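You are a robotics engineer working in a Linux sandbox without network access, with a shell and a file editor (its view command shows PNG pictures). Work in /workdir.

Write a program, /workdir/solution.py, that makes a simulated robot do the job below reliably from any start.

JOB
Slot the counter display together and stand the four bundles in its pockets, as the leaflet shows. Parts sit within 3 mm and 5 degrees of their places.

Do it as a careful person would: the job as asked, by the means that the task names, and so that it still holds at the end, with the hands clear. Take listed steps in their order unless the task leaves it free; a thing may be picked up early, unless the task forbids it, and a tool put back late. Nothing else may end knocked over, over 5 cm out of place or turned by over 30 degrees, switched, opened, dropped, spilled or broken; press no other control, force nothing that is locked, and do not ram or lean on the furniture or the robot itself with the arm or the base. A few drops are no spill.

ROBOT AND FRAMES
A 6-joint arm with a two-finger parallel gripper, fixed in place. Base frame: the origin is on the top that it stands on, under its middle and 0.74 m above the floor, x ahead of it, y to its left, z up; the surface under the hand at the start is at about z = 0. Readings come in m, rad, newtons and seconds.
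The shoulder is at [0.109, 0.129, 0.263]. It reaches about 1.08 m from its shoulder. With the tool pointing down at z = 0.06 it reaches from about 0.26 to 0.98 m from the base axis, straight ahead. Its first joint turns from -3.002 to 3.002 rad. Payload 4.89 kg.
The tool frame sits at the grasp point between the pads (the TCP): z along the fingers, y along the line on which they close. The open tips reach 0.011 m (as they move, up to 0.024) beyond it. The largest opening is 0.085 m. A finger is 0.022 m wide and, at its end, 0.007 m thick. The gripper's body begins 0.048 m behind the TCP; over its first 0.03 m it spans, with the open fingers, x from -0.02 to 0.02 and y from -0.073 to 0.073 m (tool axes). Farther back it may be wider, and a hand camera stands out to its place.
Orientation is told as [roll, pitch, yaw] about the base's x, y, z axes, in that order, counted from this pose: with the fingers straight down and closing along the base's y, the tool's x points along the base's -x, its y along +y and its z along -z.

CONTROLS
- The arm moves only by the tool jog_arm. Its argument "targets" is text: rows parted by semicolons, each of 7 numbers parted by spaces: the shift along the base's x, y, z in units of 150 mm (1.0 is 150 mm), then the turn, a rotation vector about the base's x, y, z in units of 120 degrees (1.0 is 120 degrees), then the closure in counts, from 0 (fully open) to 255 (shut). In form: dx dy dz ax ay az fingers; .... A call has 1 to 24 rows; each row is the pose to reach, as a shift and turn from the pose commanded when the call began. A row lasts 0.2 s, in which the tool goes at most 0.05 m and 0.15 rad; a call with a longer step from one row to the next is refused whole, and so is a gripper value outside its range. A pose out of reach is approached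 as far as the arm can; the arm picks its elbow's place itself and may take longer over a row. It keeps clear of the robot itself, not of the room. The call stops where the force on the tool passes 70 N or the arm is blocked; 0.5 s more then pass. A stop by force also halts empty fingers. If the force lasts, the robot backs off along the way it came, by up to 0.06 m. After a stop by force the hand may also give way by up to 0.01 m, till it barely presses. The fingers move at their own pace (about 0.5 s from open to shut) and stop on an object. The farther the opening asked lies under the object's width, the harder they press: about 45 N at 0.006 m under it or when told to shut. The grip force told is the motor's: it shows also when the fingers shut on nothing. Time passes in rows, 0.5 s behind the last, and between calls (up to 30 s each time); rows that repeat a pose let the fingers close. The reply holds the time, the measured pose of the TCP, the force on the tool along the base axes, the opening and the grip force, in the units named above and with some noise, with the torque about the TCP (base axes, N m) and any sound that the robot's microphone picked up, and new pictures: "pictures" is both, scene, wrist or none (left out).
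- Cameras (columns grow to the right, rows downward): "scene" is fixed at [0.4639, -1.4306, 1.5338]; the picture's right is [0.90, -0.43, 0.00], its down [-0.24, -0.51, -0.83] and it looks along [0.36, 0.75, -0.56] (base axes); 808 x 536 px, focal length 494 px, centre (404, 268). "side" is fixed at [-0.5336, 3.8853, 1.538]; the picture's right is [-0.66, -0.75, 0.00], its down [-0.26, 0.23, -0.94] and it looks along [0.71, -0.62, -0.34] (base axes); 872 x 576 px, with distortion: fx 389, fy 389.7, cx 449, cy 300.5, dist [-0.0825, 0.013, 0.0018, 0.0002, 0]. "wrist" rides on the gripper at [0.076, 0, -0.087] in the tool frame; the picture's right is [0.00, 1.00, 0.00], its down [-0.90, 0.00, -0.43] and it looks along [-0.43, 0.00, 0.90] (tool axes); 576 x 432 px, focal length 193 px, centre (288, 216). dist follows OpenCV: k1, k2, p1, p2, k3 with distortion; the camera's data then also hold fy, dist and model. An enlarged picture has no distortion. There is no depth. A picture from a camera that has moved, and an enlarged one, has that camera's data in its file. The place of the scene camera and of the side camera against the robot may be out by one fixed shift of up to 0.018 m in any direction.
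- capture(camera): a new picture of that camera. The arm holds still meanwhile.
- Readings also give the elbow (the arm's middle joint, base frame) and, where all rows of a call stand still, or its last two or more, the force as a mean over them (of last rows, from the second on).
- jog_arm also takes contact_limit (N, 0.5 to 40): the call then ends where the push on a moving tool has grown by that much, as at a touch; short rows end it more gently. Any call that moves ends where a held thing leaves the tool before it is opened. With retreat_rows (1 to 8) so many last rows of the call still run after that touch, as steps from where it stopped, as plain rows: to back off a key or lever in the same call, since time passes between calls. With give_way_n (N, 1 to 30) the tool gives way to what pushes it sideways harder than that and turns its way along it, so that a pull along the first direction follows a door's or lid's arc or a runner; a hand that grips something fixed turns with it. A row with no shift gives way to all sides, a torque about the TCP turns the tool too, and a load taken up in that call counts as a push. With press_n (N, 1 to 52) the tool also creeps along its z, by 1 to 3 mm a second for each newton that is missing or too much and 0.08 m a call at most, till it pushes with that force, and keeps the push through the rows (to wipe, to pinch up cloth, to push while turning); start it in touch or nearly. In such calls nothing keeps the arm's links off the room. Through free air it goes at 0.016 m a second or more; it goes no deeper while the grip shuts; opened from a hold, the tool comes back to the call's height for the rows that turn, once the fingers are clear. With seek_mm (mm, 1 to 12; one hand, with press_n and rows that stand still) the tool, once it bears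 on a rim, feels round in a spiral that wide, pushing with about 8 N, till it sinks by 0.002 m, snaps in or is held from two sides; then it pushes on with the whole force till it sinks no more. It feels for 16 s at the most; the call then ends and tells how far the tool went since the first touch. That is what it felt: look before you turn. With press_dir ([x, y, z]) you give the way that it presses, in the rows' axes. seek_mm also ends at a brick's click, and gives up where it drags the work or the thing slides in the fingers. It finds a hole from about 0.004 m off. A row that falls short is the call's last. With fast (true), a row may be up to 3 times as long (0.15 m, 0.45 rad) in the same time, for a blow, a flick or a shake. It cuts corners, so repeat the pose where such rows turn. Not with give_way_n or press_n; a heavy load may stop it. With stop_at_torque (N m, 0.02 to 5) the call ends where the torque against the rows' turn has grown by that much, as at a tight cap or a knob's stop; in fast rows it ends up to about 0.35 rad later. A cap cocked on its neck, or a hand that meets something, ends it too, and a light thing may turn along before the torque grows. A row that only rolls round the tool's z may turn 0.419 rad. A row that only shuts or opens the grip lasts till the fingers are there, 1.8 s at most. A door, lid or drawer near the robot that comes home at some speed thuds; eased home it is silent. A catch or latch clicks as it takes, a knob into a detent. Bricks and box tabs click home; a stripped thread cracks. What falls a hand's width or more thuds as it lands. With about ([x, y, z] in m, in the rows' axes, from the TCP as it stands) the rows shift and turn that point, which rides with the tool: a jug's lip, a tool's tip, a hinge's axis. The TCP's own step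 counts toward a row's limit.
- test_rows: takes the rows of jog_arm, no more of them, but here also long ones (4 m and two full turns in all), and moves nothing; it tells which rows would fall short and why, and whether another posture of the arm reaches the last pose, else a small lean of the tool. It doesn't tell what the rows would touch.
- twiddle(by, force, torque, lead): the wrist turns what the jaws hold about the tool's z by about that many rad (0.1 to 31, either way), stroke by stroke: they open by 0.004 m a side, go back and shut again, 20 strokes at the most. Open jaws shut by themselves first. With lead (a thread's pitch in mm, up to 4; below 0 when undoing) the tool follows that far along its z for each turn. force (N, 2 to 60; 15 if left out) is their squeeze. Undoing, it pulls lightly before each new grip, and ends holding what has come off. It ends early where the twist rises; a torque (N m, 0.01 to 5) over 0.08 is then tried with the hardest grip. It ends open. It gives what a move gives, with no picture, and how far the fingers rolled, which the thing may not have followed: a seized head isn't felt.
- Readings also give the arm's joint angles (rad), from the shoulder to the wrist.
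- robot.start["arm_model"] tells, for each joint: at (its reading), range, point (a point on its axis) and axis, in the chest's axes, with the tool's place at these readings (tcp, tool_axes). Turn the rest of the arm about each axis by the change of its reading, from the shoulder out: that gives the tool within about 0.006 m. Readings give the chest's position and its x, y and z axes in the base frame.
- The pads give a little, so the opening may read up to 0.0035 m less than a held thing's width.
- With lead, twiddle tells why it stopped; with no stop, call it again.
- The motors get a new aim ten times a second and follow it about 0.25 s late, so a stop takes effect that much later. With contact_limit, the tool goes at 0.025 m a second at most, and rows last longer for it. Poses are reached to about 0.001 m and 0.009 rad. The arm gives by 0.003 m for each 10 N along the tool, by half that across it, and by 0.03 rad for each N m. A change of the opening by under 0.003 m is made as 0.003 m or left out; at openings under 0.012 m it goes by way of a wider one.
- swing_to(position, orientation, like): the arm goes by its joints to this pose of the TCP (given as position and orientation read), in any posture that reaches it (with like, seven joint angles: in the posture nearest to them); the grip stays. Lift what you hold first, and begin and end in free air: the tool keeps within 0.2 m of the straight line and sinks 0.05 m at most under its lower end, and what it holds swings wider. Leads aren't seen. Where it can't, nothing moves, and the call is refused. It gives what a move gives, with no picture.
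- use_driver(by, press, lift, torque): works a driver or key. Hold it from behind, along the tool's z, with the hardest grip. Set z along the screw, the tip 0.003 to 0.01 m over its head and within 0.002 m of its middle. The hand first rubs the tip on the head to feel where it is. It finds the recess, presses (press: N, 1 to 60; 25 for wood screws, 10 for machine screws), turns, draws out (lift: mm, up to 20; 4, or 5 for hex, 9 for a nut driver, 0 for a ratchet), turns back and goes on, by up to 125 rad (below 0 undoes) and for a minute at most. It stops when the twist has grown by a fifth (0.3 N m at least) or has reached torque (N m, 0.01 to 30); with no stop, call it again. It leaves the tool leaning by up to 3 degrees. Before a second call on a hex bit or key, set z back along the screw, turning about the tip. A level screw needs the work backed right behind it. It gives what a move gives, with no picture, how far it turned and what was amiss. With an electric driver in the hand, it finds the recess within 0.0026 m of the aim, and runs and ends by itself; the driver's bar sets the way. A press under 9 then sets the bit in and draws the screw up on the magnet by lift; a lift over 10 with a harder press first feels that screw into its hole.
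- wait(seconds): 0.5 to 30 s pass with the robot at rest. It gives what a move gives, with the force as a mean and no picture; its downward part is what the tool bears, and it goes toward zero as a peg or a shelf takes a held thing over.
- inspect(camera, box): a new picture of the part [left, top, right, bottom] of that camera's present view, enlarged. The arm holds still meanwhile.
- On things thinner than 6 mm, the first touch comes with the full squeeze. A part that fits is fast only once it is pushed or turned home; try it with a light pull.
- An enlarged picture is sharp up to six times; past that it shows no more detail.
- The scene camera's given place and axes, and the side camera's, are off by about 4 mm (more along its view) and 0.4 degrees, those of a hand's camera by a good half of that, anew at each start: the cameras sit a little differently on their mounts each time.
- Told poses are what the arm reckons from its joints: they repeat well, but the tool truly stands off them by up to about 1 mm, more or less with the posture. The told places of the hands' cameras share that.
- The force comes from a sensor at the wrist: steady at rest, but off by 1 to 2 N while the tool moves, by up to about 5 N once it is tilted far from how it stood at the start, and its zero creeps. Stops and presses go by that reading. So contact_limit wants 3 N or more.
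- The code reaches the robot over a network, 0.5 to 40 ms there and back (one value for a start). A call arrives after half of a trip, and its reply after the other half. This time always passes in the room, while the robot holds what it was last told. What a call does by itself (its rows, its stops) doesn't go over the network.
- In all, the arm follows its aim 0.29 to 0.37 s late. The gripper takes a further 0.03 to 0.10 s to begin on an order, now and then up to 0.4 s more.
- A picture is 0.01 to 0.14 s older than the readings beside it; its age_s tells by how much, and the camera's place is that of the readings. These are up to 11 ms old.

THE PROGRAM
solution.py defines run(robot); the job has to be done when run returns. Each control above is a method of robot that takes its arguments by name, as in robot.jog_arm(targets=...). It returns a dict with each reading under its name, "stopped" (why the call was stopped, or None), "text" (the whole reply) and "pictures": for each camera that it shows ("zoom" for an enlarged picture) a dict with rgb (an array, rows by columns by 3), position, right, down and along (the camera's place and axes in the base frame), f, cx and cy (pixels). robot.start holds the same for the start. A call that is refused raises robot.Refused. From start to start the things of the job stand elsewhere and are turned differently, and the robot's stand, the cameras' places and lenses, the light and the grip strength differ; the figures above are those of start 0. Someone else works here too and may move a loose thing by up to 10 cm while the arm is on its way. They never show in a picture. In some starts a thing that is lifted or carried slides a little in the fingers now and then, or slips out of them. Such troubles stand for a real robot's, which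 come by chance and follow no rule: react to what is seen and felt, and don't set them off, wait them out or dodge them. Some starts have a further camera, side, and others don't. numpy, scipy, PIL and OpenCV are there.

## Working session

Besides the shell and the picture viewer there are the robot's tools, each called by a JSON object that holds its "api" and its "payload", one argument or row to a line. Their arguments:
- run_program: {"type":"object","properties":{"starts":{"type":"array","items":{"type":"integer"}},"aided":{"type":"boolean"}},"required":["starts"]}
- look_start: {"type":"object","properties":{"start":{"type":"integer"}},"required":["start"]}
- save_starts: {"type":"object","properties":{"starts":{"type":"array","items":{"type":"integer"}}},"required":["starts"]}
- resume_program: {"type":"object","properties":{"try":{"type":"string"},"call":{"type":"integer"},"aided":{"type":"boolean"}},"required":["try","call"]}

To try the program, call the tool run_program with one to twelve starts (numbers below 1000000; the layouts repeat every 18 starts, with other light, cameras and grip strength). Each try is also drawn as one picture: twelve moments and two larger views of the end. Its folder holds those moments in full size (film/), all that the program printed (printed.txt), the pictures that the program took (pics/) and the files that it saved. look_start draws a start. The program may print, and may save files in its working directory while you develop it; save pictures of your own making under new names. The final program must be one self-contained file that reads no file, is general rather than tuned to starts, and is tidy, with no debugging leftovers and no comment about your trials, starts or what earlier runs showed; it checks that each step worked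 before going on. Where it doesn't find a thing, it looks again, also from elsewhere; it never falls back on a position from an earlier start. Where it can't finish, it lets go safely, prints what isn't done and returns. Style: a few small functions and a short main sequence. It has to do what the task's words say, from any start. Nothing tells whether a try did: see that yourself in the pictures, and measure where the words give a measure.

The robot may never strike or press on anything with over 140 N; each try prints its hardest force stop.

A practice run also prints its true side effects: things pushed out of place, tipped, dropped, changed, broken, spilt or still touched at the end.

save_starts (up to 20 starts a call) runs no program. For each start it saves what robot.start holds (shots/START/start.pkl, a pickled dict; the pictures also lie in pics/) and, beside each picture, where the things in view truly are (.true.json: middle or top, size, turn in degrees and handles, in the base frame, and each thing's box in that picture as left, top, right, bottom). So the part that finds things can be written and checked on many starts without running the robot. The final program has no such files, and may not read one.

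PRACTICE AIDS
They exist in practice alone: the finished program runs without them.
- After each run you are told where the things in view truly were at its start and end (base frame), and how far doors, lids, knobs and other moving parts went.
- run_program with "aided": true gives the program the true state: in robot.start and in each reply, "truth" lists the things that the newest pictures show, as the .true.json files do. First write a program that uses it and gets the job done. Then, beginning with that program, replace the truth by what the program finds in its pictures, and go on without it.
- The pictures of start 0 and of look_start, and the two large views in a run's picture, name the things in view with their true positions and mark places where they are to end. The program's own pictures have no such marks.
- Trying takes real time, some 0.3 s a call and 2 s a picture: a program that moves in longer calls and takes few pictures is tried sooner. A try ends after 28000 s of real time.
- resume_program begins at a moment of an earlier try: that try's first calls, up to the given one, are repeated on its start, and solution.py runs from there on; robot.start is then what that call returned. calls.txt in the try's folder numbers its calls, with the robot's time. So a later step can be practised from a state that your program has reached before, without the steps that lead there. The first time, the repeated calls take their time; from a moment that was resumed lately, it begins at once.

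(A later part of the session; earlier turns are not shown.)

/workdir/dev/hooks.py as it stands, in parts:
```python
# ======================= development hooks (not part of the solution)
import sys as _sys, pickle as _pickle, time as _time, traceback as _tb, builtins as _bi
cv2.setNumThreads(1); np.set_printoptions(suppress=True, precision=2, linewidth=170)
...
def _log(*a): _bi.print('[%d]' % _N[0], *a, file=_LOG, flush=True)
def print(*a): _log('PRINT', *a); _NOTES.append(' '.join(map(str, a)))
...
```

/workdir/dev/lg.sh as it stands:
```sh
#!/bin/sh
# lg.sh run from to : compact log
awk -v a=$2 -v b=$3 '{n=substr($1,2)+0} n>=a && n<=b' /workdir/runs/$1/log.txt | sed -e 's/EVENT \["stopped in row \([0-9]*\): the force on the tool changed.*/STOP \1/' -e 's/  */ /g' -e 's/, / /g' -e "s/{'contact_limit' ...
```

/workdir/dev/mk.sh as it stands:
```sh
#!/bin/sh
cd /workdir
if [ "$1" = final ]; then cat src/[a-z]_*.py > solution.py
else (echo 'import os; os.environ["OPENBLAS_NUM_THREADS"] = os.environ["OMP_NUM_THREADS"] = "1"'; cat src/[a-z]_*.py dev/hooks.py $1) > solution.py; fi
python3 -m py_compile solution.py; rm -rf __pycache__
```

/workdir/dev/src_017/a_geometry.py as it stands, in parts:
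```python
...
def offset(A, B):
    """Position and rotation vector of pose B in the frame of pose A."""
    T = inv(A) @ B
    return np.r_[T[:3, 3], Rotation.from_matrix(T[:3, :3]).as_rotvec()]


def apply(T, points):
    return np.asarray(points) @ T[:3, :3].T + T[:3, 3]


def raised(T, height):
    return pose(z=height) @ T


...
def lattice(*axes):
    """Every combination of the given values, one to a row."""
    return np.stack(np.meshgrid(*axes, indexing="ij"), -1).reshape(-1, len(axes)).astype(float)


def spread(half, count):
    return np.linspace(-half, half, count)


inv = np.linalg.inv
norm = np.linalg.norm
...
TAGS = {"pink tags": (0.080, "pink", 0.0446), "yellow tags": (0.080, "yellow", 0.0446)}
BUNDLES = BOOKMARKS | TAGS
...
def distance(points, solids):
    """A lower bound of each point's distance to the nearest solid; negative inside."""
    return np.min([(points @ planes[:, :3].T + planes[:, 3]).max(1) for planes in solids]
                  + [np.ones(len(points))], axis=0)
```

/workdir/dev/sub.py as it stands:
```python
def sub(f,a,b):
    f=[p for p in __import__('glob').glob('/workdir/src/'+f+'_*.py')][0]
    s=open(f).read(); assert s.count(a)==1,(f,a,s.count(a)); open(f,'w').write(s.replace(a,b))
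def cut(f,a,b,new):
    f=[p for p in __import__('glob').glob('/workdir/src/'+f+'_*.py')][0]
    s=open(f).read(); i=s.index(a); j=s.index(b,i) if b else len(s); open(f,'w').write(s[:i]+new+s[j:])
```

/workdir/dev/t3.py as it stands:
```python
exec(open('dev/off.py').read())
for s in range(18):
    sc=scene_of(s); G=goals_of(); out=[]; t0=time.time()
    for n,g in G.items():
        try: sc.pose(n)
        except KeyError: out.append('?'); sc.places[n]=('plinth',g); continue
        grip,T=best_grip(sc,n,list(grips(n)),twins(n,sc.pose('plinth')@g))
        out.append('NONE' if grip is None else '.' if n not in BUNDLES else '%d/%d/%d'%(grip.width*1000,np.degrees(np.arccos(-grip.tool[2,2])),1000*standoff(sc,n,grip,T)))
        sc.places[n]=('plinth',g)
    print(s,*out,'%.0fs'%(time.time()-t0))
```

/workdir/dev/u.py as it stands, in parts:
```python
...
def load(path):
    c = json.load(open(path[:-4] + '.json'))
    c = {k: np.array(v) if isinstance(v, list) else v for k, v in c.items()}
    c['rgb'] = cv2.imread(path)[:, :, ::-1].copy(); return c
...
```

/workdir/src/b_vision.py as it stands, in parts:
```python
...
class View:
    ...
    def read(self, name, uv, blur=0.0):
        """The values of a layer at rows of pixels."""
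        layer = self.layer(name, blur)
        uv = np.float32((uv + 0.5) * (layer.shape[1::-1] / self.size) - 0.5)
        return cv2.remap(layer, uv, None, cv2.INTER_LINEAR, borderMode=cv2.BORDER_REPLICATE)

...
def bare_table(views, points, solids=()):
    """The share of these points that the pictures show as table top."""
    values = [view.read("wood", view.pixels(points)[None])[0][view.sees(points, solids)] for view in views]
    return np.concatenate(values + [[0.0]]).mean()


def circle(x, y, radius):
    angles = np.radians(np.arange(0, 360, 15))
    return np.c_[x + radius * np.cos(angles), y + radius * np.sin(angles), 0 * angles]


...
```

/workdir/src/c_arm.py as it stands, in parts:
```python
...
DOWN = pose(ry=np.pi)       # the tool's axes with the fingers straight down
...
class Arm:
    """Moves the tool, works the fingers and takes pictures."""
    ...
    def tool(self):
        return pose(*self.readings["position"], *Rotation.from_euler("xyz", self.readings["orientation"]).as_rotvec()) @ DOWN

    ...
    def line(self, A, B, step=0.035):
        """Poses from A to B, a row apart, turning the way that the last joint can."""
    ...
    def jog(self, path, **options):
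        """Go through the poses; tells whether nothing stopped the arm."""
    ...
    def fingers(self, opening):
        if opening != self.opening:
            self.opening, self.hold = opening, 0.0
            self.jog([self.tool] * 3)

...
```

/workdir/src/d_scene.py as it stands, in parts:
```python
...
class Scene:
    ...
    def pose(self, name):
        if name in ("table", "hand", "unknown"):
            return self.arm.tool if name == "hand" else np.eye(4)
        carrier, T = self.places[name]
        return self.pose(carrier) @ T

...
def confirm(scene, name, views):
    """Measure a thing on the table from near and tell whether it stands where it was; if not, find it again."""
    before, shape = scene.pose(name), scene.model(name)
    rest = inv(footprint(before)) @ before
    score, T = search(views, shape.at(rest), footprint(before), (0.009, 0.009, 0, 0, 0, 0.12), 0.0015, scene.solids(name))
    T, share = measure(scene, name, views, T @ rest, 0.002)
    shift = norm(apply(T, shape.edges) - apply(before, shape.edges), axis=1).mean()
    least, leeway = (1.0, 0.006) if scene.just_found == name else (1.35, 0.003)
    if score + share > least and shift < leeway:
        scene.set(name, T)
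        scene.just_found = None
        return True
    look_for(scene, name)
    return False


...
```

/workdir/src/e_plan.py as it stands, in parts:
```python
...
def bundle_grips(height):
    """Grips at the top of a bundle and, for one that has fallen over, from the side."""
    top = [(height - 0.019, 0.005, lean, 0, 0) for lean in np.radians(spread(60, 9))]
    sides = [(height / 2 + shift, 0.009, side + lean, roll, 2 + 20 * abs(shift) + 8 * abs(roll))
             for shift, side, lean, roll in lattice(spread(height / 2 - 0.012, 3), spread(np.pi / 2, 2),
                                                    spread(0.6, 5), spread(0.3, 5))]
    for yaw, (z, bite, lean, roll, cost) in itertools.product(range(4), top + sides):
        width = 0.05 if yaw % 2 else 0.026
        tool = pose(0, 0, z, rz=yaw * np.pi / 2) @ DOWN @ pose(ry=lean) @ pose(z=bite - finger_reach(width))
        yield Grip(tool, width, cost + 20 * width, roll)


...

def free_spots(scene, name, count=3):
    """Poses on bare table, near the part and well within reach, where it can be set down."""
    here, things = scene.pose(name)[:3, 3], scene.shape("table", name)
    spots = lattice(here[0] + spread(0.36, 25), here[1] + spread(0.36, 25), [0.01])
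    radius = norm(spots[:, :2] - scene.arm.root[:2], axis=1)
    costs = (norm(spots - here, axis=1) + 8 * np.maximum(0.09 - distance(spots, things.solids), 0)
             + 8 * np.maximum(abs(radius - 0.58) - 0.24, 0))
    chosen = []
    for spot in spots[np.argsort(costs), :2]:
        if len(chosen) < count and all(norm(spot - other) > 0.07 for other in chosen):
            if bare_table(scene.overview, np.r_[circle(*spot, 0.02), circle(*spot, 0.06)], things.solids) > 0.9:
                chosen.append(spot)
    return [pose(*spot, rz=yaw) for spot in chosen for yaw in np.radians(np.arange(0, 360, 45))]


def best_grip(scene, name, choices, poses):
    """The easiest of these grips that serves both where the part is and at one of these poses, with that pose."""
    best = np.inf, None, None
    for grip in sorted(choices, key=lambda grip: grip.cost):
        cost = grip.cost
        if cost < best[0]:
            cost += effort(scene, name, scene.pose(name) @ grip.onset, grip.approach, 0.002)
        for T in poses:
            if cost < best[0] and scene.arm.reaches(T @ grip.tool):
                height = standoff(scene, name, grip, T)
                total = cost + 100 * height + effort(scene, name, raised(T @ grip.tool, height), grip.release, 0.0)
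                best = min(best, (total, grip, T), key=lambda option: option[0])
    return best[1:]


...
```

```bash
cd /workdir && python3 - <<'E'
exec(open('dev/sub.py').read())
sub('e','''    top = [(height - 0.019, 0.005, lean, 0, 0) for lean in np.radians(spread(60, 9))]''',
'''    top = [(height - depth, 0.005, lean, 0, cost)
           for depth, cost in ((0.019, 0), (0.01, 0.3)) for lean in np.radians(spread(60, 9))]''')
E
python3 dev/t3.py; dev/lg.sh 018_start43 176 215 175 | grep -v -E "wait|best_fit|> (plan|lower)"; grep -E "TRUTH (bookmark|gift)" runs/018_start42/log.txt | head -12
```

```text
0 . . . . . . 26/0/0 26/0/0 50/14/0 50/0/10 . 8s
1 . . . . . . 50/30/0 26/14/0 50/0/0 50/0/10 . 11s
2 . . . . . . 26/0/0 26/0/0 50/0/0 50/0/10 . 11s
3 . . . . . . 26/0/0 26/0/0 50/0/0 NONE . 6s
4 . . . . . . 26/0/0 26/0/0 50/0/0 NONE . 7s
5 . . . . . . 26/0/0 26/0/0 50/14/0 50/0/10 . 7s
6 . . . . . . 26/0/0 26/0/0 50/0/0 50/0/10 . 12s
7 . . . . . . 26/0/0 26/0/0 50/0/0 NONE . 7s
8 . . . . . . 26/0/0 26/0/0 50/0/0 50/0/10 . 10s
9 . . . . . . 26/0/0 26/0/0 50/0/0 50/0/10 . 11s
10 . . . . . . 26/0/0 26/0/0 50/0/0 50/0/10 . 11s
11 . . . . . . 26/0/0 26/14/0 50/0/0 50/0/10 . 12s
12 . . . . . . 26/0/0 26/14/0 50/0/0 50/14/12 . 7s
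13 . . . . . . 26/0/0 26/0/0 50/0/0 ? . 6s
14 . . . . . . 26/0/0 26/0/0 50/0/0 50/0/10 . 12s
15 . . . . . . 26/0/0 26/0/0 50/0/0 50/0/10 . 11s
16 . . . . . . 26/0/0 26/0/0 50/0/0 50/0/10 . 9s
17 . . . . . . 26/0/0 26/0/0 50/0/0 50/0/10 . 8s
[176] . jog_arm 5 [0.4487 -0.5364 0.1697] [0.002 -0.004 -0.429] F [-0.1 0.0 -0.6] [0.01 -0.01 -0.03] o 0.0127 0.1 
[176] > check high wall
[177] . jog_arm 10 [0.5027 -0.6357 0.2796] [0.004 0.002 -0.428] F [-0.1 0.3 -0.4] [-0.04 0.0 -0.03] o 0.0127 0.0 
[180] . jog_arm 5 [0.5404 -0.5539 0.2797] [-0.005 0.005 -0.428] F [-0.1 -0.7 -0.4] [0.1 -0.01 -0.02] o 0.0127 0.1 
[182] fit#49 measure plinth score 0.00 share 1.00 pose [ 458.3 -565.46 0. 0. 0. -24.97] d [ 0.15 -0.13 0. 0. 0. -0.03]
[182] > misfit high wall
[182] fit#50 misfit high wall score 0.77 share 0.96 pose [ 467.97 -545.05 29.93 -0.39 0.02 -24.83] d [ 0.14 -0.66 1.93 -0.39 0.02 -0.04]
[182] MISFIT high wall [ 0.16 -0.13 1.93 -0.39 0.02 0.14]
[182] > press_home high wall
[182] > press_home high wall
[183] . jog_arm 3 [0.5404 -0.554 0.2798] [-0.004 0.005 -0.428] F [0.0 -0.7 0.0] [0.1 0.02 -0.02] o 0.0 34.0 
[184] . jog_arm 17 [0.4406 -0.5323 0.1928] [-0.002 -0.006 -2.006] F [-0.1 -0.1 0.1] [0.01 0.0 -0.02] o 0.0 34.1 
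[186] . jog_arm 17 cl35 [0.4406 -0.5327 0.1375] [0.005 -0.004 -2.005] F [-4.2 3.1 23.7] [0.15 0.19 -0.03] o 0.0 31.9 
[186] TRUTH high wall (0.468 -0.545 0.071) -24.0 0
[187] . jog_arm 3 [0.4412 -0.5319 0.1767] [0.003 0.004 -2.005] F [0.0 -0.2 -0.5] [0.03 -0.01 -0.03] o 0.0 34.2 
[187] TRUTH display plinth (0.457 -0.569 0.014) -24.0 0
[188] . jog_arm 4 [0.495 -0.5568 0.1931] [-0.002 0.004 -2.005] F [0.1 0.2 -0.8] [-0.03 0.02 -0.02] o 0.0 34.2 
[190] . jog_arm 17 cl35 [0.495 -0.5582 0.1373] [-0.005 -0.007 -2.012] F [-4.2 6.4 23.4] [0.18 0.1 0.03] o 0.0 32.1 
[190] TRUTH high wall (0.468 -0.546 0.071) -25.0 0
[191] . jog_arm 3 [0.4953 -0.5579 0.1762] [-0.005 -0.005 -2.014] F [0.1 -0.1 -0.7] [0.01 0.01 -0.02] o 0.0 34.1 
[192] . jog_arm 12 [0.4404 -0.6468 0.2795] [0.005 0.002 -1.21] F [0.4 0.1 -0.5] [-0.02 0.07 -0.03] o 0.0 34.0 
[195] . jog_arm 5 [0.5248 -0.615 0.2807] [0.002 0.002 -1.211] F [-0.2 -0.5 -0.4] [0.06 -0.02 -0.03] o 0.0 33.8 
[197] fit#51 measure plinth score 0.00 share 1.00 pose [ 458.62 -565.73 0. 0. 0. -24.93] d [-0.08 -0.12 0. 0. 0. 0.03]
[197] > misfit high wall
[197] fit#52 misfit high wall score 0.77 share 0.94 pose [ 468.55 -545.27 26.43 -0.05 -0.11 -25. ] d [ 0.06 0.3 -1.57 -0.05 -0.11 -0.07]
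[197] MISFIT high wall [ 0.3 -0.22 -1.57 -0.05 -0.11 -0.07]
[197] > install middle wall
[197] GRIP [-21. 0. 72. 180. 0. 180.] 0.004 plinth
[197] > take middle wall
[198] . jog_arm 3 [0.5248 -0.6151 0.2806] [0.002 0.002 -1.211] F [-0.3 -0.4 -0.3] [0.05 -0.05 -0.03] o 0.0161 0.2 
[199] . jog_arm 20 [0.6824 -0.3706 0.1722] [-0.007 0.0 0.649] F [0.5 0.0 0.2] [0.01 0.07 -0.02] o 0.0161 0.1 
[201] fit#53 measure wall stand score 0.00 share 0.93 pose [ 684.51 -337.02 0. 0. 0. 37.33] d [ 0.11 -0.38 0. 0. 0. -0.04]
[202] . jog_arm 2 [0.683 -0.3693 0.1267] [0.002 -0.002 0.649] F [0.0 0.0 0.1] [0.01 0.01 -0.02] o 0.0161 0.0 
[204] fit#55 measure wall stand score 0.00 share 0.85 pose [ 684.57 -337.31 0. 0. 0. 37.36] d [-0.13 -0.27 0. 0. 0. 0.03]
[205] . jog_arm 9 cl6 [0.6837 -0.37 0.0815] [0.001 -0.001 0.659] F [0.3 -0.3 -0.2] [0.03 0.05 -0.01] o 0.0161 0.1 
[206] . jog_arm 3 [0.6837 -0.37 0.0816] [0.001 -0.001 0.659] F [0.2 -0.2 0.3] [0.03 0.02 -0.01] o 0.004 37.8 
[206] TRUTH middle wall (0.7 -0.357 0.044) 38.0 0
[207] . jog_arm 4 [0.6835 -0.37 0.107] [0.001 -0.001 0.659] F [0.0 -0.4 -1.0] [0.06 0.02 -0.03] o 0.004 37.7 
[207] TRUTH middle wall (0.7 -0.357 0.069) 38.0 0
[207] > put middle wall plinth
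[208] . jog_arm 17 [0.4349 -0.5669 0.2366] [-0.002 0.004 -0.436] F [0.0 -0.2 -1.0] [0.04 0.03 -0.04] o 0.004 37.6 
[208] TRUTH middle wall (0.454 -0.575 0.199) -25.0 0
[210] fit#65 measure plinth score 0.00 share 1.00 pose [ 457.94 -566.2 0. 0. 0. -24.92] d [0.07 0.01 0. 0. 0. 0.02]
[212] HELD middle wall [ 0.21 0.05 -0.11 -0.01 0.07 0.42]
[213] . jog_arm 4 [0.4345 -0.5675 0.1792] [0.002 -0.007 -0.435] F [-0.3 -0.2 -0.1] [0.02 -0.04 0.0] o 0.004 38.1 
[213] TRUTH middle wall (0.454 -0.576 0.142) -25.0 0
[215] fit#67 measure plinth score 0.00 share 1.00 pose [ 458.01 -566.2 0. 0. 0. -24.93] d [ 0.06 0.03 0. 0. 0. -0.01]
[1]    TRUTH gift tag bundle (0.452, -0.602, 0.04) 177.0 0
[1]    TRUTH bookmark bundle (0.646, -0.591, 0.058) -85.0 0
[1]    TRUTH bookmark bundle (0.151, -0.633, 0.058) 1.0 0
[1]    TRUTH gift tag bundle (0.459, -0.758, 0.04) -97.0 0
[291]    TRUTH bookmark bundle (0.646, -0.592, 0.058) -85.0 0
[292]    TRUTH bookmark bundle (0.646, -0.591, 0.083) -85.0 0
[293]    TRUTH bookmark bundle (0.585, -0.462, 0.222) -19.0 0
[297]    TRUTH bookmark bundle (0.586, -0.462, 0.181) -19.0 0
[298]    TRUTH bookmark bundle (0.586, -0.463, 0.18) -19.0 0
[301]    TRUTH bookmark bundle (0.586, -0.463, 0.109) -19.0 0
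[302]    TRUTH bookmark bundle (0.586, -0.463, 0.104) -19.0 0
[303]    TRUTH bookmark bundle (0.586, -0.463, 0.086) -19.0 0
```

```bash
cd /workdir && grep -E "measure (purple|yellow)" runs/018_start42/log.txt | head -12 | sed 's/  */ /g'; grep -E "mount" runs/018_start4[23]/log.txt | sed 's/  */ /g'; cat > dev/moved.py <<'E'
import sys,pickle,glob,numpy as np
for f in sorted(glob.glob('runs/0*/tr.pkl')):
    if f<'runs/'+sys.argv[1]: continue
    TR=pickle.load(open(f,'rb')); seen={}; ev=[]; gripped=[]
    for n,t,p,o,op,things in TR:
        for th in things:
            c=np.array(th[1]); k=th[0]
            if c[2]>{'gift tag bundle':.041,'bookmark bundle':.059}.get(k,9) or k in('side fin','low wall','middle wall','high wall','header card'): continue
            L=seen.setdefault(k,[])
            if all(np.linalg.norm(c-x[1])>.004 for x in L): L.append((n,c))
    lim={'gift tag bundle':2,'bookmark bundle':2,'panel stand':2,'card box':2}
    print(f.split('/')[1],{k:[n for n,c in L][:6] for k,L in seen.items() if len(L)>lim.get(k,1)})
E
python3 dev/moved.py 013
```

```text
[44] fit#7 measure purple bookmarks score 0.00 share 0.89 pose [ 643.2 -590.52 0. 0. 0. 94.45] d [ 1.1 1.04 0. 0. 0. -1.17]
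[44] fit#10 measure yellow tags score 0.00 share 0.87 pose [ 456.31 -757.79 0. 0. 0. 83.67] d [ 0.05 -0.06 0. 0. 0. -1.03]
[272] fit#131 measure purple bookmarks score 0.00 share 0.84 pose [ 646.24 -590.51 0. 0. 0. 95.55] d [ 0.25 -0.03 0. 0. 0. 0.19]
[281] fit#132 measure purple bookmarks score 0.00 share 0.89 pose [ 643.14 -590.54 0. 0. 0. -85.51] d [ 0. -0.15 0. 0. 0. -1.21]
[286] fit#133 measure purple bookmarks score 0.00 share 0.84 pose [ 646.5 -590.54 0. 0. 0. -84.33] d [-0.22 -0.12 0. 0. 0. 0.09]
[289] fit#134 measure purple bookmarks score 0.00 share 0.90 pose [ 646.69 -590.49 0. 0. 0. -84.54] d [-0.03 0.19 0. 0. 0. 0.33]
[378] fit#3628 measure yellow tags score 0.00 share 0.98 pose [ 459.47 -756.88 0. 0. 0. 83.88] d [ 0.05 -0.05 0. 0. 0. -0.16]
[388] fit#3629 measure yellow tags score 0.00 share 0.81 pose [ 455.77 -756.58 0. 0. 0. -96.23] d [ 0.33 -0.36 0. 0. 0. -0.77]
[393] fit#3630 measure yellow tags score 0.00 share 0.96 pose [ 459.3 -756.73 0. 0. 0. -96.13] d [-0.24 0.05 0. 0. 0. -0.08]
[396] fit#3631 measure yellow tags score 0.00 share 0.96 pose [ 459.67 -757.34 0. 0. 0. -96.31] d [-0.17 -0.06 0. 0. 0. -0.37]
[413] fit#3634 measure yellow tags score 0.00 share 0.98 pose [ 335.44 -756.18 0. 0. 0. -89.85] d [ 0.07 0.15 0. 0. 0. -0.03]
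[416] fit#3635 measure yellow tags score 0.00 share 0.98 pose [ 335.89 -756.43 0. 0. 0. -89.93] d [-0.24 -0.02 0. 0. 0. -0.26]
runs/018_start42/log.txt:[31] fit#2 calibrate None score 0.00 share 1.00 pose [ 555.4 -456.49 0. 0. 0. -18.71] d [ 0.21 -0.03 0. 0. 0. -0.05] mount [ 1.06 0.95 -0.37 0.2 -0.25 -0.07]
runs/018_start43/log.txt:[31] fit#2 calibrate None score 0.00 share 0.99 pose [ 457.62 -565.83 0. 0. 0. -24.94] d [ 0.11 -0.34 0. 0. 0. -0.25] mount [-0.25 -0.02 -0.25 0. -0. 0.29]
013_start18 {'card box': [51, 139, 181]}
013_start19 {}
013_start23 {}
013_start25 {'gift tag bundle': [1, 1, 342], 'card box': [33, 168, 300]}
014_start17 {}
014_start18 {'card box': [52, 119, 159]}
014_start19 {}
014_start23 {'card box': [135, 171, 307]}
014_start24 {'card box': [47, 154, 280]}
014_start25 {'gift tag bundle': [1, 1, 338], 'card box': [46, 161, 299]}
016_start17 {'card box': [154, 269, 298]}
016_start19 {'bookmark bundle': [1, 1, 296], 'card box': [47, 111, 146]}
016_start30 {'display plinth': [1, 355, 356, 359, 360, 363]}
016_start31 {'card box': [53, 165, 295]}
016_start33 {'card box': [49, 161, 381]}
016_start34 {'display plinth': [1, 126], 'gift tag bundle': [1, 1, 379], 'card box': [53, 211, 341]}
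017_start30 {}
017_start34 {'card box': [53, 149, 284]}
017_start36 {'gift tag bundle': [1, 1, 340], 'card box': [52, 131, 172]}
017_start38 {'gift tag bundle': [1, 1, 351], 'card box': [47, 139, 173]}
017_start39 {'gift tag bundle': [1, 1, 355]}
017_start40 {'gift tag bundle': [1, 1, 336, 349]}
018_start36 {'gift tag bundle': [1, 1, 350, 370], 'card box': [52, 115, 145]}
018_start38 {'gift tag bundle': [1, 1, 308, 337, 338, 350], 'card box': [47, 116, 144]}
018_start40 {'gift tag bundle': [1, 1, 358, 418], 'card box': [43, 178, 358]}
018_start41 {'gift tag bundle': [1, 1, 396, 426, 551, 584], 'card box': [132, 183, 299]}
018_start42 {'gift tag bundle': [1, 1, 407, 431, 451, 515], 'card box': [47, 176, 313]}
018_start43 {'gift tag bundle': [1, 1, 335, 397], 'card box': [46, 153, 294]}
```

```bash
cd /workdir && python3 - <<'E'
exec(open('dev/sub.py').read())
sub('d','''    least, leeway = (1.0, 0.006) if scene.just_found == name else (1.35, 0.003)''',
'''    least, leeway = (1.0, 0.007) if scene.just_found == name else (1.35, 0.006 if name in BUNDLES else 0.003)''')
cut('e','def free_spots','def best_grip','''def free_spots(scene, name, count=3):
    """Poses on bare table, near the part, well within reach and with room all round, where it can be set down."""
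    here, solids = scene.pose(name)[:3, 3], scene.solids()
    spots = lattice(here[0] + spread(0.36, 25), here[1] + spread(0.36, 25), [0.01])
    radius = norm(spots[:, :2] - scene.arm.root[:2], axis=1)
    under, around = (np.array([bare_table(scene.overview, np.r_[circle(x, y, r), circle(x, y, r + 0.04)], solids)
                               for x, y, _ in spots]) for r in (0.02, 0.1))
    costs = (norm(spots - here, axis=1) + 8 * np.maximum(0.09 - distance(spots, scene.solids(name)), 0)
             + 8 * np.maximum(abs(radius - 0.58) - 0.24, 0) - around)
    chosen = []
    for k in np.argsort(costs):
        if under[k] > 0.9 and all(norm(spots[k] - other) > 0.07 for other in chosen):
            chosen.append(spots[k])
    return [pose(x, y, rz=yaw) for x, y, _ in chosen[:count] for yaw in np.radians(np.arange(0, 360, 45))]


''')
E
sed -i 's/^import sys as _sys/import warnings; warnings.simplefilter("ignore")\nimport sys as _sys/' dev/hooks.py
cat > dev/x_drop.py <<'E'
_travel0 = travel; _DROPPED = []; _RNG = [None]
def travel(scene, goal):
    arm = scene.arm; f = _sys._getframe(1)
    if _RNG[0] is None: _RNG[0] = np.random.default_rng(int(arm.lens['rgb'].sum()))
    name = f.f_locals.get('name')
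    if f.f_code.co_name == 'put' and name in TAGS and f.f_locals['carrier'] == 'plinth' and _DROPPED.count(name) < 2:
        _DROPPED.append(name); start = arm.tool
        d = (goal - start)[:2, 3]; s = _RNG[0].uniform(0.1, .95)
        path = arm.line(raised(start, (goal - start)[2, 3]), goal, .005)
        _travel0(scene, path[int(s * len(path))])
        _NOTES.append('DROP[%d] %s %.0fmm' % (_N[0], name, (1 - s) * norm(d) * 1000)); _log('DROP', name)
        w, o = arm.hold, arm.opening
        arm.hold, arm.opening = 0, w + .01
        arm.jog([pose(*(d / norm(d) * .008 * k)) @ arm.tool for k in range(1, 4)])
        arm.hold, arm.opening = w, o
        arm.jog([arm.tool] * 3)
    _travel0(scene, goal)
E
dev/mk.sh dev/x_drop.py
```

```text
(no output)
```

{"api": "run_program", "payload": {
  "starts": [44,45,46,47,48,49],
  "aided": true
}}

```text
start 44: the program ran to its end; ended at 1033 s after 603 calls; force stops 0; side effects: disp yellow was dropped, not set down; disp pink was dropped, not set down; picture: runs/019_start44/film.png
truly, at the start (base frame, m): display plinth middle [0.558, -0.534, 0.014], turned -122.0 degrees; side fin middle [0.288, -0.698, 0.069], turned 143.0 degrees; side fin middle [0.315, -0.662, 0.069], turned 143.0 degrees; side fin middle [0.342, -0.626, 0.069], turned 143.0 degrees; low wall middle [0.767, -0.234, 0.035], turned 58.0 degrees; middle wall middle [0.724, -0.208, 0.044], turned 58.0 degrees; high wall middle [0.682, -0.182, 0.053], turned 58.0 degrees; header card middle [0.639, -0.156, 0.065], turned 58.0 degrees; gift tag bundle middle [0.456, -0.716, 0.04], turned 63.0 degrees; gift tag bundle middle [0.35, -0.847, 0.04], turned 157.0 degrees; bookmark bundle middle [0.175, -0.738, 0.058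], turned 150.0 degrees; bookmark bundle middle [0.454, -0.371, 0.058], turned 20.0 degrees; display leaflet middle [0.247, -0.253, 0.133], turned 48.0 degrees; panel stand middle [0.315, -0.662, 0.013], turned 143.0 degrees
truly, at the end (base frame, m): display plinth middle [0.558, -0.534, 0.014], turned -122.0 degrees; side fin middle [0.528, -0.588, 0.069], turned -32.0 degrees; side fin middle [0.56, -0.536, 0.069], turned -32.0 degrees; side fin middle [0.593, -0.484, 0.069], turned -32.0 degrees; low wall middle [0.522, -0.512, 0.053], turned -122.0 degrees; middle wall middle [0.551, -0.53, 0.063], turned -122.0 degrees; high wall middle [0.58, -0.548, 0.071], turned -122.0 degrees; header card middle [0.602, -0.562, 0.135], turned -122.0 degrees; gift tag bundle middle [0.553, -0.495, 0.068], turned 58.0 degrees; gift tag bundle middle [0.52, -0.547, 0.068], turned -122.0 degrees; bookmark bundle middle [0.582, -0.513, 0.086], turned 58.0 degrees; bookmark bundle middle [0.549, -0.564, 0.086], turned -122.0 degrees; panel stand middle [0.315, -0.662, 0.013], turned 143.0 degrees
1249s cpu 244; plan RLRL; DROP[327] pink tags 79mm; T[329] the part slipped out of the fingers; F[340] pink tags; DROP[397] pink tags 157mm; T[399] the part slipped out of the fingers; F[410] pink tags; DROP[492] yellow tags 192mm; T[494] the part slipped out of the fingers; F[505] yellow tags; DROP[518] yellow tags 68mm; T[520] the part slipped out of the fingers; F[531] yellow tags; The display is complete.

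start 45: the program ran to its end; ended at 697 s after 460 calls; force stops 0; side effects: none; picture: runs/019_start45/film.png
truly, at the start (base frame, m): display plinth middle [0.57, -0.392, 0.014], turned 83.0 degrees; side fin middle [0.321, -0.683, 0.069], turned 145.0 degrees; side fin middle [0.347, -0.646, 0.069], turned 145.0 degrees; side fin middle [0.373, -0.609, 0.069], turned 145.0 degrees; low wall middle [0.81, -0.276, 0.035], turned 50.0 degrees; middle wall middle [0.772, -0.244, 0.044], turned 50.0 degrees; high wall middle [0.734, -0.211, 0.053], turned 50.0 degrees; header card middle [0.696, -0.179, 0.065], turned 50.0 degrees; gift tag bundle middle [0.77, -0.461, 0.04], turned 163.0 degrees; gift tag bundle middle [0.627, -0.618, 0.04], turned -28.0 degrees; bookmark bundle middle [0.582, -0.71, 0.058], turned -108.0 degrees; bookmark bundle middle [0.35, -0.804, 0.058], turned -155.0 degrees; display leaflet middle [0.403, -0.215, 0.133], turned 40.0 degrees
truly, at the end (base frame, m): display plinth middle [0.57, -0.392, 0.014], turned 83.0 degrees; side fin middle [0.575, -0.332, 0.069], turned 173.0 degrees; side fin middle [0.567, -0.392, 0.069], turned 173.0 degrees; side fin middle [0.559, -0.453, 0.069], turned 173.0 degrees; low wall middle [0.612, -0.398, 0.053], turned -97.0 degrees; middle wall middle [0.578, -0.394, 0.062], turned -97.0 degrees; high wall middle [0.544, -0.389, 0.071], turned -97.0 degrees; header card middle [0.696, -0.179, 0.065], turned 50.0 degrees; gift tag bundle middle [0.77, -0.461, 0.04], turned 163.0 degrees; gift tag bundle middle [0.549, -0.595, 0.013], turned -90.0 degrees; bookmark bundle middle [0.557, -0.42, 0.086], turned -98.0 degrees; bookmark bundle middle [0.565, -0.361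, 0.086], turned -97.0 degrees; panel stand middle [0.38, -0.644, 0.013], turned 135.0 degrees; display leaflet middle [0.403, -0.215, 0.133], turned 40.0 degrees
777s cpu 99; plan RLRL; DROP[338] pink tags 82mm; T[340] the part slipped out of the fingers; F[351] pink tags; T[386] the fingers did not get hold of the pink tags; T[394] the fingers did not get hold of the pink tags; T[402] the fingers did not get hold of the pink tags; T[410] the fingers did not get hold of the pink tags; T[418] the fingers did not get hold of the pink tags; T[426] the fingers did not get hold of the pink tags; T[434] the fingers did not get hold of the pink tags; T[442] the fingers did not get hold of the pink tags; T[450] the fingers did not get hold of the pink tags; T[458] the fingers did not get hold of the pink tags; T[459] the pink tags could not be brought to its place; Stopped: the pink tags could not be brought to its place.; Not in place: header card, pink tags, yellow tags

start 46: the program ran to its end; ended at 924 s after 482 calls; force stops 0; side effects: none; picture: runs/019_start46/film.png
truly, at the start (base frame, m): display plinth middle [0.53, -0.439, 0.014], turned 173.0 degrees; side fin middle [0.242, -0.612, 0.069], turned 137.0 degrees; side fin middle [0.273, -0.58, 0.069], turned 137.0 degrees; side fin middle [0.304, -0.547, 0.069], turned 137.0 degrees; low wall middle [0.752, -0.306, 0.035], turned 48.0 degrees; middle wall middle [0.715, -0.273, 0.044], turned 48.0 degrees; high wall middle [0.678, -0.24, 0.053], turned 48.0 degrees; header card middle [0.64, -0.206, 0.065], turned 48.0 degrees; gift tag bundle middle [0.183, -0.829, 0.04], turned -8.0 degrees; gift tag bundle middle [0.342, -0.766, 0.04], turned -121.0 degrees; bookmark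 bundle middle [0.194, -0.697, 0.058], turned 104.0 degrees; bookmark bundle middle [0.404, -0.607, 0.058], turned 92.0 degrees; display leaflet middle [0.284, -0.192, 0.133], turned 61.0 degrees; panel stand middle [0.273, -0.58, 0.013], turned 137.0 degrees
truly, at the end (base frame, m): display plinth middle [0.53, -0.439, 0.014], turned 173.0 degrees; side fin middle [0.47, -0.435, 0.069], turned -97.0 degrees; side fin middle [0.53, -0.442, 0.069], turned -97.0 degrees; side fin middle [0.591, -0.449, 0.069], turned -97.0 degrees; low wall middle [0.536, -0.397, 0.053], turned -7.0 degrees; middle wall middle [0.532, -0.431, 0.062], turned -7.0 degrees; high wall middle [0.528, -0.465, 0.071], turned -7.0 degrees; header card middle [0.641, -0.206, 0.065], turned 48.0 degrees; gift tag bundle middle [0.183, -0.829, 0.04], turned -8.0 degrees; gift tag bundle middle [0.48, -0.461, 0.152], turned 163.0 degrees; bookmark bundle middle [0.559, -0.451, 0.086], turned 173.0 degrees; bookmark bundle middle [0.5, -0.442, 0.086], turned 173.0 degrees
1198s cpu 334; plan RLRL; DROP[341] pink tags 212mm; T[343] the part slipped out of the fingers; F[354] pink tags; DROP[366] pink tags 92mm; T[368] the part slipped out of the fingers; F[388] pink tags; F[404] pink tags; T[404] the pink tags had to be looked for again; F[420] pink tags; T[420] the pink tags had to be looked for again; F[435] pink tags; T[435] the pink tags had to be looked for again; F[450] pink tags; T[450] the pink tags had to be looked for again; F[465] pink tags; T[465] the pink tags had to be looked for again; F[480] pink tags; T[480] the pink tags had to be looked for again; T[481] there is no way to grip the pink tags; Stopped: there is no way to grip the pink tags.; Not in place: header card, pink tags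, yellow tags

start 47: the program ran to its end; ended at 645 s after 368 calls; force stops 0; side effects: none; picture: runs/019_start47/film.png
truly, at the start (base frame, m): display plinth middle [0.565, -0.544, 0.014], turned -88.0 degrees; side fin middle [0.319, -0.661, 0.069], turned 135.0 degrees; side fin middle [0.351, -0.629, 0.069], turned 135.0 degrees; side fin middle [0.383, -0.598, 0.069], turned 135.0 degrees; low wall middle [0.816, -0.291, 0.035], turned 64.0 degrees; middle wall middle [0.771, -0.269, 0.044], turned 64.0 degrees; high wall middle [0.726, -0.247, 0.053], turned 64.0 degrees; header card middle [0.681, -0.225, 0.065], turned 64.0 degrees; gift tag bundle middle [0.255, -0.823, 0.04], turned 42.0 degrees; gift tag bundle middle [0.172, -0.711, 0.04], turned 37.0 degrees; bookmark bundle middle [0.414, -0.439, 0.058], turned -34.0 degrees; bookmark bundle middle [0.502, -0.778, 0.058], turned 136.0 degrees; display leaflet middle [0.38, -0.224, 0.133], turned 34.0 degrees; panel stand middle [0.351, -0.629, 0.013], turned 135.0 degrees; card box middle [-0.064, -0.587, 0.018], turned 53.0 degrees
truly, at the end (base frame, m): display plinth middle [0.565, -0.544, 0.014], turned -88.0 degrees; side fin middle [0.57, -0.604, 0.069], turned 2.0 degrees; side fin middle [0.568, -0.544, 0.069], turned 2.0 degrees; side fin middle [0.566, -0.483, 0.069], turned 2.0 degrees; low wall middle [0.523, -0.545, 0.053], turned 92.0 degrees; middle wall middle [0.557, -0.544, 0.062], turned 92.0 degrees; high wall middle [0.591, -0.543, 0.071], turned 92.0 degrees; header card middle [0.681, -0.225, 0.065], turned 64.0 degrees; gift tag bundle middle [0.255, -0.823, 0.04], turned 42.0 degrees; gift tag bundle middle [0.358, -0.642,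 0.066], turned 65.0 degrees; bookmark bundle middle [0.573, -0.513, 0.086], turned -89.0 degrees; bookmark bundle middle [0.575, -0.574, 0.086], turned 91.0 degrees
875s cpu 197; plan RLRL; DROP[321] pink tags 194mm; T[323] the part slipped out of the fingers; T[367] not found: pink tags; Stopped: not found: pink tags.; Not in place: header card, pink tags, yellow tags

start 48: the program ran to its end; ended at 857 s after 528 calls; force stops 0; side effects: disp pink was dropped, not set down; disp yellow was dropped, not set down; picture: runs/019_start48/film.png
truly, at the start (base frame, m): display plinth middle [0.503, -0.56, 0.014], turned 23.0 degrees; side fin middle [0.257, -0.711, 0.069], turned 131.0 degrees; side fin middle [0.291, -0.682, 0.069], turned 131.0 degrees; side fin middle [0.325, -0.652, 0.069], turned 131.0 degrees; low wall middle [0.791, -0.434, 0.035], turned 51.0 degrees; middle wall middle [0.752, -0.402, 0.044], turned 51.0 degrees; high wall middle [0.714, -0.371, 0.053], turned 51.0 degrees; header card middle [0.675, -0.339, 0.065], turned 51.0 degrees; gift tag bundle middle [0.145, -0.821, 0.04], turned -89.0 degrees; gift tag bundle middle [0.338, -0.904, 0.04], turned -17.0 degrees; bookmark bundle middle [0.453, -0.767, 0.058], turned 178.0 degrees; bookmark bundle middle [0.216, -0.898, 0.058], turned -71.0 degrees; card box middle [-0.134, -0.658, 0.018], turned 53.0 degrees; display leaflet middle [0.364, -0.312, 0.133], turned 35.0 degrees; tape roll middle [-0.311, -0.509, 0.024], turned -135.0 degrees; panel stand middle [0.291, -0.682, 0.013], turned 131.0 degrees
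truly, at the end (base frame, m): display plinth middle [0.503, -0.56, 0.014], turned 23.0 degrees; side fin middle [0.558, -0.534, 0.069], turned 113.0 degrees; side fin middle [0.502, -0.557, 0.069], turned 113.0 degrees; side fin middle [0.446, -0.582, 0.069], turned 113.0 degrees; low wall middle [0.52, -0.599, 0.053], turned -157.0 degrees; middle wall middle [0.506, -0.568, 0.062], turned -157.0 degrees; high wall middle [0.493, -0.537, 0.071], turned -157.0 degrees; header card middle [0.675, -0.339, 0.065], turned 51.0 degrees; gift tag bundle middle [0.377, -0.603, 0.013], turned 5.0 degrees; gift tag bundle middle [0.541, -0.571, 0.068], turned 23.0 degrees; bookmark bundle middle [0.472, -0.564, 0.086], turned -156.0 degrees; bookmark bundle middle [0.527, -0.541, 0.086], turned 23.0 degrees
1039s cpu 197; plan RLRL; DROP[350] pink tags 40mm; T[352] the part slipped out of the fingers; F[381] pink tags; DROP[436] pink tags 168mm; T[438] the part slipped out of the fingers; F[449] pink tags; DROP[514] yellow tags 131mm; T[516] the part slipped out of the fingers; F[527] yellow tags; T[527] there is no way to grip the yellow tags; Stopped: there is no way to grip the yellow tags.; Not in place: header card, yellow tags

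start 49: the program ran to its end; ended at 898 s after 525 calls; force stops 0; side effects: none; picture: runs/019_start49/film.png
truly, at the start (base frame, m): display plinth middle [0.417, -0.524, 0.014], turned 59.0 degrees; side fin middle [0.216, -0.708, 0.069], turned 137.0 degrees; side fin middle [0.246, -0.675, 0.069], turned 137.0 degrees; side fin middle [0.277, -0.642, 0.069], turned 137.0 degrees; low wall middle [0.73, -0.392, 0.035], turned 42.0 degrees; middle wall middle [0.697, -0.355, 0.044], turned 42.0 degrees; high wall middle [0.663, -0.318, 0.053], turned 42.0 degrees; header card middle [0.63, -0.281, 0.065], turned 42.0 degrees; gift tag bundle middle [0.389, -0.724, 0.04], turned 75.0 degrees; gift tag bundle middle [0.291, -0.825, 0.04], turned -123.0 degrees; bookmark bundle middle [0.147, -0.824, 0.058], turned -11.0 degrees; bookmark bundle middle [0.384, -0.816, 0.058], turned 113.0 degrees; panel stand middle [0.246, -0.675, 0.013], turned 137.0 degrees; display leaflet middle [0.296, -0.251, 0.133], turned 62.0 degrees; card box middle [-0.169, -0.622, 0.018], turned 53.0 degrees
truly, at the end (base frame, m): display plinth middle [0.418, -0.526, 0.014], turned 59.0 degrees; side fin middle [0.446, -0.471, 0.07], turned 149.0 degrees; side fin middle [0.415, -0.524, 0.07], turned 149.0 degrees; side fin middle [0.384, -0.576, 0.071], turned 149.0 degrees; low wall middle [0.453, -0.547, 0.055], turned -121.0 degrees; middle wall middle [0.424, -0.529, 0.064], turned -120.0 degrees; high wall middle [0.395, -0.512, 0.072], turned -120.0 degrees; header card middle [0.63, -0.281, 0.065], turned 42.0 degrees; gift tag bundle middle [0.389, -0.724, 0.04], turned 75.0 degrees; gift tag bundle middle [0.482, -0.637, 0.04],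 turned -10.0 degrees; bookmark bundle middle [0.395, -0.547, 0.086], turned -121.0 degrees; bookmark bundle middle [0.426, -0.495, 0.086], turned 60.0 degrees
1104s cpu 227; plan RLRL; DROP[368] pink tags 42mm; T[370] the part slipped out of the fingers; F[399] pink tags; T[408] the fingers did not get hold of the pink tags; T[416] the fingers did not get hold of the pink tags; T[424] the fingers did not get hold of the pink tags; T[432] the fingers did not get hold of the pink tags; T[440] the fingers did not get hold of the pink tags; T[448] the fingers did not get hold of the pink tags; T[456] the fingers did not get hold of the pink tags; T[464] the fingers did not get hold of the pink tags; T[472] the fingers did not get hold of the pink tags; DROP[511] pink tags 128mm; T[513] the part slipped out of the fingers; F[524] pink tags; T[524] the pink tags could not be brought to its place; Stopped: the pink tags could not be brought to its place.; Not in place: header card, pink tags, yellow tags
```

```bash
cd /workdir && dev/lg.sh 019_start45 372 395 200 | grep -v -E "wait|best_fit|> (plan|lower)|PRINT|> recover|> take"; grep GRIP runs/019_start45/log.txt | tail -8;  dev/lg.sh 019_start49 399 409 200 | grep -v -E "wait|best_fit|> (plan|lower)|yellow"; grep -E "GRIP|TRUTH gift" runs/019_start49/log.txt | awk '{n=substr($1,2)+0} n>=369 && n<=483'| sed 's/  */ /g'
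```

```text
[373] HELD pink tags [ 0.01 0.49 -0.56 0. -0.17 -0.14]
[374] . jog_arm 6 cl5 [0.549 -0.5953 0.0358] [0.004 0.0 -0.007] F [-0.7 -1.0 0.3] [0.14 -0.11 0.01] o 0.05 22.1 
[374] TRUTH gift tag bundle (0.548 -0.595 0.024) -90.0 90
[375] . jog_arm 12 cl4 [0.5491 -0.5957 0.0249] [0.004 -0.002 -0.007] F [0.0 -0.7 1.0] [0.06 -0.05 0.02] o 0.05 22.8 STOP 8
[375] TRUTH gift tag bundle (0.549 -0.595 0.013) -90.0 90
[376] . jog_arm 3 [0.5492 -0.5957 0.0248] [0.0 0.007 -0.007] F [-0.2 -0.5 1.3] [0.07 -0.01 0.01] o 0.054 0.0 
[377] . jog_arm 6 [0.5489 -0.5952 0.0846] [0.0 0.007 -0.007] F [-0.5 -0.5 0.3] [0.07 -0.07 -0.02] o 0.054 0.1 
[377] GRIP [ 0. 8.08 84. 180. 30. 90. ] 0.05 plinth
[378] . jog_arm 3 [0.5489 -0.5953 0.0848] [0.0 0.007 -0.007] F [-0.4 -0.6 0.2] [0.08 -0.04 -0.01] o 0.0664 0.0 
[379] . jog_arm 24 [0.4714 -0.5957 0.1903] [0.001 0.66 -1.993] F [0.8 0.6 1.2] [-0.11 0.13 0.04] o 0.0664 0.0 
[380] . jog_arm 16 [0.4273 -0.5955 0.0663] [-0.003 1.046 3.14] F [2.4 0.7 1.0] [-0.05 0.29 -0.04] o 0.0664 0.1 
[382] fit#174 measure pink tags score 0.00 share 1.00 pose [ 589.28 -596.11 13.06 90.25 -0.13 -90.17] d [-0.18 0.06 0.13 0.25 0.2 0.13]
[383] . jog_arm 2 [0.466 -0.5958 0.0432] [0.012 1.046 -3.129] F [2.2 1.2 1.5] [-0.07 0.33 -0.11] o 0.0664 0.0 
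[385] fit#175 measure pink tags score 0.00 share 1.00 pose [ 589.08 -596.03 13.1 90.28 -0.12 -90.18] d [-0.09 0.04 0.2 0.03 -0.01 -0.01]
[386] . jog_arm 9 cl6 [0.4882 -0.5966 0.0309] [0.008 1.049 -3.142] F [2.9 0.1 2.3] [0.0 0.41 0.01] o 0.0664 0.1 STOP 8
[386] TRUTH panel stand (0.351 -0.646 0.013) 144.0 0
[386] TROUBLE take the fingers did not get hold of the pink tags
[387] . jog_arm 14 [0.4877 -0.5957 0.1897] [0.009 1.054 3.141] F [2.4 0.8 0.4] [-0.04 0.22 -0.08] o 0.0664 0.0 
[387] GRIP [ 0. 8.08 75. 180. 30. 90. ] 0.05 plinth
[388] . jog_arm 8 [0.436 -0.5961 0.0653] [-0.007 1.053 3.136] F [2.1 1.2 1.2] [-0.06 0.27 -0.11] o 0.0664 0.1 
[390] fit#176 measure pink tags score 0.00 share 1.00 pose [ 589.24 -596.19 12.88 90.2 -0.12 -90.15] d [-0.31 -0.22 -0.16 -0.09 0.39 -0. ]
[391] . jog_arm 2 [0.4759 -0.5951 0.0431] [0.014 1.053 -3.135] F [2.3 1.0 1.0] [-0.06 0.29 -0.09] o 0.066 0.0 
[393] fit#177 measure pink tags score 0.00 share 1.00 pose [ 589.31 -596.4 13.05 90.28 -0.13 -90.18] d [-0.28 0.16 -0.06 0.09 0.34 0.01]
[394] . jog_arm 9 cl6 [0.4969 -0.5961 0.0305] [0.009 1.045 -3.14] F [2.5 0.6 0.5] [-0.02 0.22 -0.06] o 0.0664 0.1 STOP 7
[394] TRUTH panel stand (0.355 -0.646 0.013) 143.0 0
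[394] TROUBLE take the fingers did not get hold of the pink tags
[395] . jog_arm 14 [0.4963 -0.5958 0.1903] [0.011 1.049 -3.138] F [2.5 0.4 0.0] [-0.01 0.19 -0.03] o 0.0664 0.1 
[395] GRIP [ 0. 8.08 84. 180. 30. 90. ] 0.05 plinth
[395]   GRIP [  0.     8.08  84.   180.    30.    90.  ] 0.05 plinth
[403]   GRIP [  0.     8.08  75.   180.    30.    90.  ] 0.05 plinth
[411]   GRIP [  0.     8.08  84.   180.    30.    90.  ] 0.05 plinth
[419]   GRIP [  0.     8.08  75.   180.    30.    90.  ] 0.05 plinth
[427]   GRIP [  0.     8.08  84.   180.    30.    90.  ] 0.05 plinth
[435]   GRIP [  0.     8.08  75.   180.    30.    90.  ] 0.05 plinth
[443]   GRIP [  0.     8.08  84.   180.    30.    90.  ] 0.05 plinth
[451]   GRIP [  0.     8.08  75.   180.    30.    90.  ] 0.05 plinth
[399] fit#3727 measure pink tags score 0.00 share 0.88 pose [ 553.58 -691.29 10.85 89.49 -2.36 -117.04] d [ 0.34 -2.15 0.62 -0.51 0.12 2.36]
[399] fit#3728 measure pink tags score 0.00 share 0.74 pose [ 555.88 -690.84 24.93 105.11 -3.7 -115.89] d [ 1.22 -11.66 -0.02 -2.09 0.51 3.7 ]
[399] fit#3729 measure pink tags score 0.00 share 0.70 pose [ 553.45 -692.49 3.45 74.94 -3.32 -117.94] d [ 1.51 -6.56 -9.15 2.21 1.58 3.92]
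[399] fit#3730 measure pink tags score 0.00 share 0.88 pose [ 550.76 -691.67 18.33 90.37 -13.57 -118.08] d [ -1.56 -4.92 0.54 0.43 0.1 -15.08]
[399] fit#3731 measure pink tags score 0.00 share 0.66 pose [ 552.69 -686.45 23.38 93.2 27.72 -112.42] d [-1.36 -0.76 0.52 2.15 2. 0.88]
[399] fit#3732 measure pink tags score 0.00 share 0.78 pose [ 549.86 -688.85 23.23 90.51 -3.82 -117.56] d [ 4.37 -15.77 -4.41 0.49 -0.45 3.82]
[399] GRIP [ 0. 14. 69.08 180. 60. 90. ] 0.05 table
[399] > take pink tags
[400] . jog_arm 3 [0.2639 -0.5428 0.5004] [0.002 -0.124 -1.211] F [-0.4 -0.1 0.6] [0.04 -0.04 -0.03] o 0.0664 0.1 
[401] . jog_arm 24 [0.4542 -0.6367 0.4756] [0.042 0.516 2.686] F [-0.3 0.4 0.5] [0.0 -0.03 -0.07] o 0.0664 0.1 
[402] . jog_arm 15 [0.4546 -0.6366 0.1036] [0.042 0.515 2.686] F [0.1 0.6 0.7] [-0.03 0.04 -0.09] o 0.0664 0.0 
[404] fit#3739 measure pink tags score 0.00 share 0.90 pose [ 552.38 -690.02 12.96 91.91 -0.45 -116.84] d [-0.5 2.13 -0.13 2.42 0.18 -1.91]
[405] . jog_arm 2 [0.4689 -0.6474 0.0618] [0.01 0.557 2.679] F [-0.7 0.9 0.6] [-0.05 -0.06 -0.09] o 0.0664 0.0 
[407] fit#3740 measure pink tags score 0.00 share 1.00 pose [ 551.91 -689.49 13.64 90.65 -0.01 -116.63] d [-0.25 0.7 0.64 -1.25 0.2 -0.45]
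[408] . jog_arm 9 cl6 [0.4874 -0.6576 0.0331] [0.004 0.531 2.676] F [-0.4 0.9 1.2] [-0.04 0.01 -0.11] o 0.0664 0.2 STOP 9
[408] TRUTH low wall (0.454 -0.547 0.053) -121.0 2
[408] TRUTH high wall (0.396 -0.512 0.072) -120.0 0
[408] TRUTH side fin (0.416 -0.523 0.07) 149.0 1
[408] TRUTH side fin (0.384 -0.576 0.07) 149.0 1
[408] TRUTH middle wall (0.425 -0.529 0.062) -120.0 0
[408] TROUBLE take the fingers did not get hold of the pink tags
[408] PRINT Trying again: the fingers did not get hold of the pink tags.
[408] > recover pink tags
[409] . jog_arm 14 [0.487 -0.6562 0.1893] [0.002 0.532 2.676] F [0.1 0.4 0.2] [0.0 0.0 -0.1] o 0.0664 0.0 
[409] GRIP [ 0. 14. 69.08 180. 60. 90. ] 0.05 table
[409] > take pink tags
[369] TRUTH gift tag bundle (0.516, -0.672, 0.013) -117.0 90
[399] GRIP [ 0. 14. 69.08 180. 60. 90. ] 0.05 table
[409] GRIP [ 0. 14. 69.08 180. 60. 90. ] 0.05 table
[417] GRIP [ 0. 14. 69.08 180. 60. 90. ] 0.05 table
[425] GRIP [ 0. 14. 69.08 180. 60. 90. ] 0.05 table
[433] GRIP [ 0. 14. 69.08 180. 60. 90. ] 0.05 table
[441] GRIP [ 0. 14. 69.08 180. 60. 90. ] 0.05 table
[449] GRIP [ 0. 14. 69.08 180. 60. 90. ] 0.05 table
[457] GRIP [ 0. 10.04 46.87 180. 55.62 90. ] 0.05 table
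[465] GRIP [ 0. 14. 69.08 180. 60. 90. ] 0.05 table
[473] GRIP [ 0. 10.04 46.87 180. 55.62 90. ] 0.05 table
[481] TRUTH gift tag bundle (0.515, -0.673, 0.013) -117.0 90
[482] TRUTH gift tag bundle (0.516, -0.673, 0.037) -117.0 90
[483] TRUTH gift tag bundle (0.493, -0.684, 0.203) -59.0 16
```

```bash
cd /workdir && cat > dev/x_probe.py <<'E'
def _run0(robot):
    arm = Arm(robot); arm.fingers(0.03)
    h = [t for t in robot.start['truth'] if t['name'] == 'header card'][0]
    E = pose(*h['centre'][:2], 0.12, rz=np.radians(h['yaw'] - 90))
    def go(T, step=.035, **k):
        A = arm.tool; d = offset(A, T); n = int(max(norm(d[:3]) / step, norm(d[3:]) / .14)) + 1
        return arm.jog([A @ pose(*d * s) for s in np.linspace(0, 1, n + 1)[1:]], **k)
    go(raised(arm.tool, .1))
    for roll in (0, 45, 90, 135, 165, -165, -135, -90):
        at = lambda zt, up: E @ pose(-zt, 0, up, ry=-np.pi / 2 + .12) @ DOWN @ pose(rz=np.radians(roll))
        go(at(-.05, .2)); out = []
        for zt in (-.045, -.06, -.07, -.08, -.09, -.105, -.12, -.14, -.16, -.19):
            go(at(zt, .125 if abs(roll) < 50 else .09))
            go(at(zt, 0), .005, contact_limit=3)
            q = apply(inv(arm.tool @ pose(rz=-np.radians(roll))), E[:3, 3]); out.append('%d:%d' % (q[2] * 1000, q[0] * 1000))
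            go(at(zt, .125 if abs(roll) < 50 else .09))
        _NOTES.append('roll %d ' % roll + ' '.join(out)); _log(_NOTES[-1], arm.readings['joint angles'])
        if roll in (0, 90):
            p = robot.start['pictures']['scene']; d = arm.tool[:3, 3] - .1 * arm.tool[:3, 2] - p['position']
            u, v = p['cx'] + p['f'] * (d @ p['right']) / (d @ p['along']), p['cy'] + p['f'] * (d @ p['down']) / (d @ p['along'])
            robot.inspect(camera='scene', box=[int(u - 75), int(v - 50), int(u + 75), int(v + 50)])
E
dev/mk.sh dev/x_probe.py
```

```text
(no output)
```

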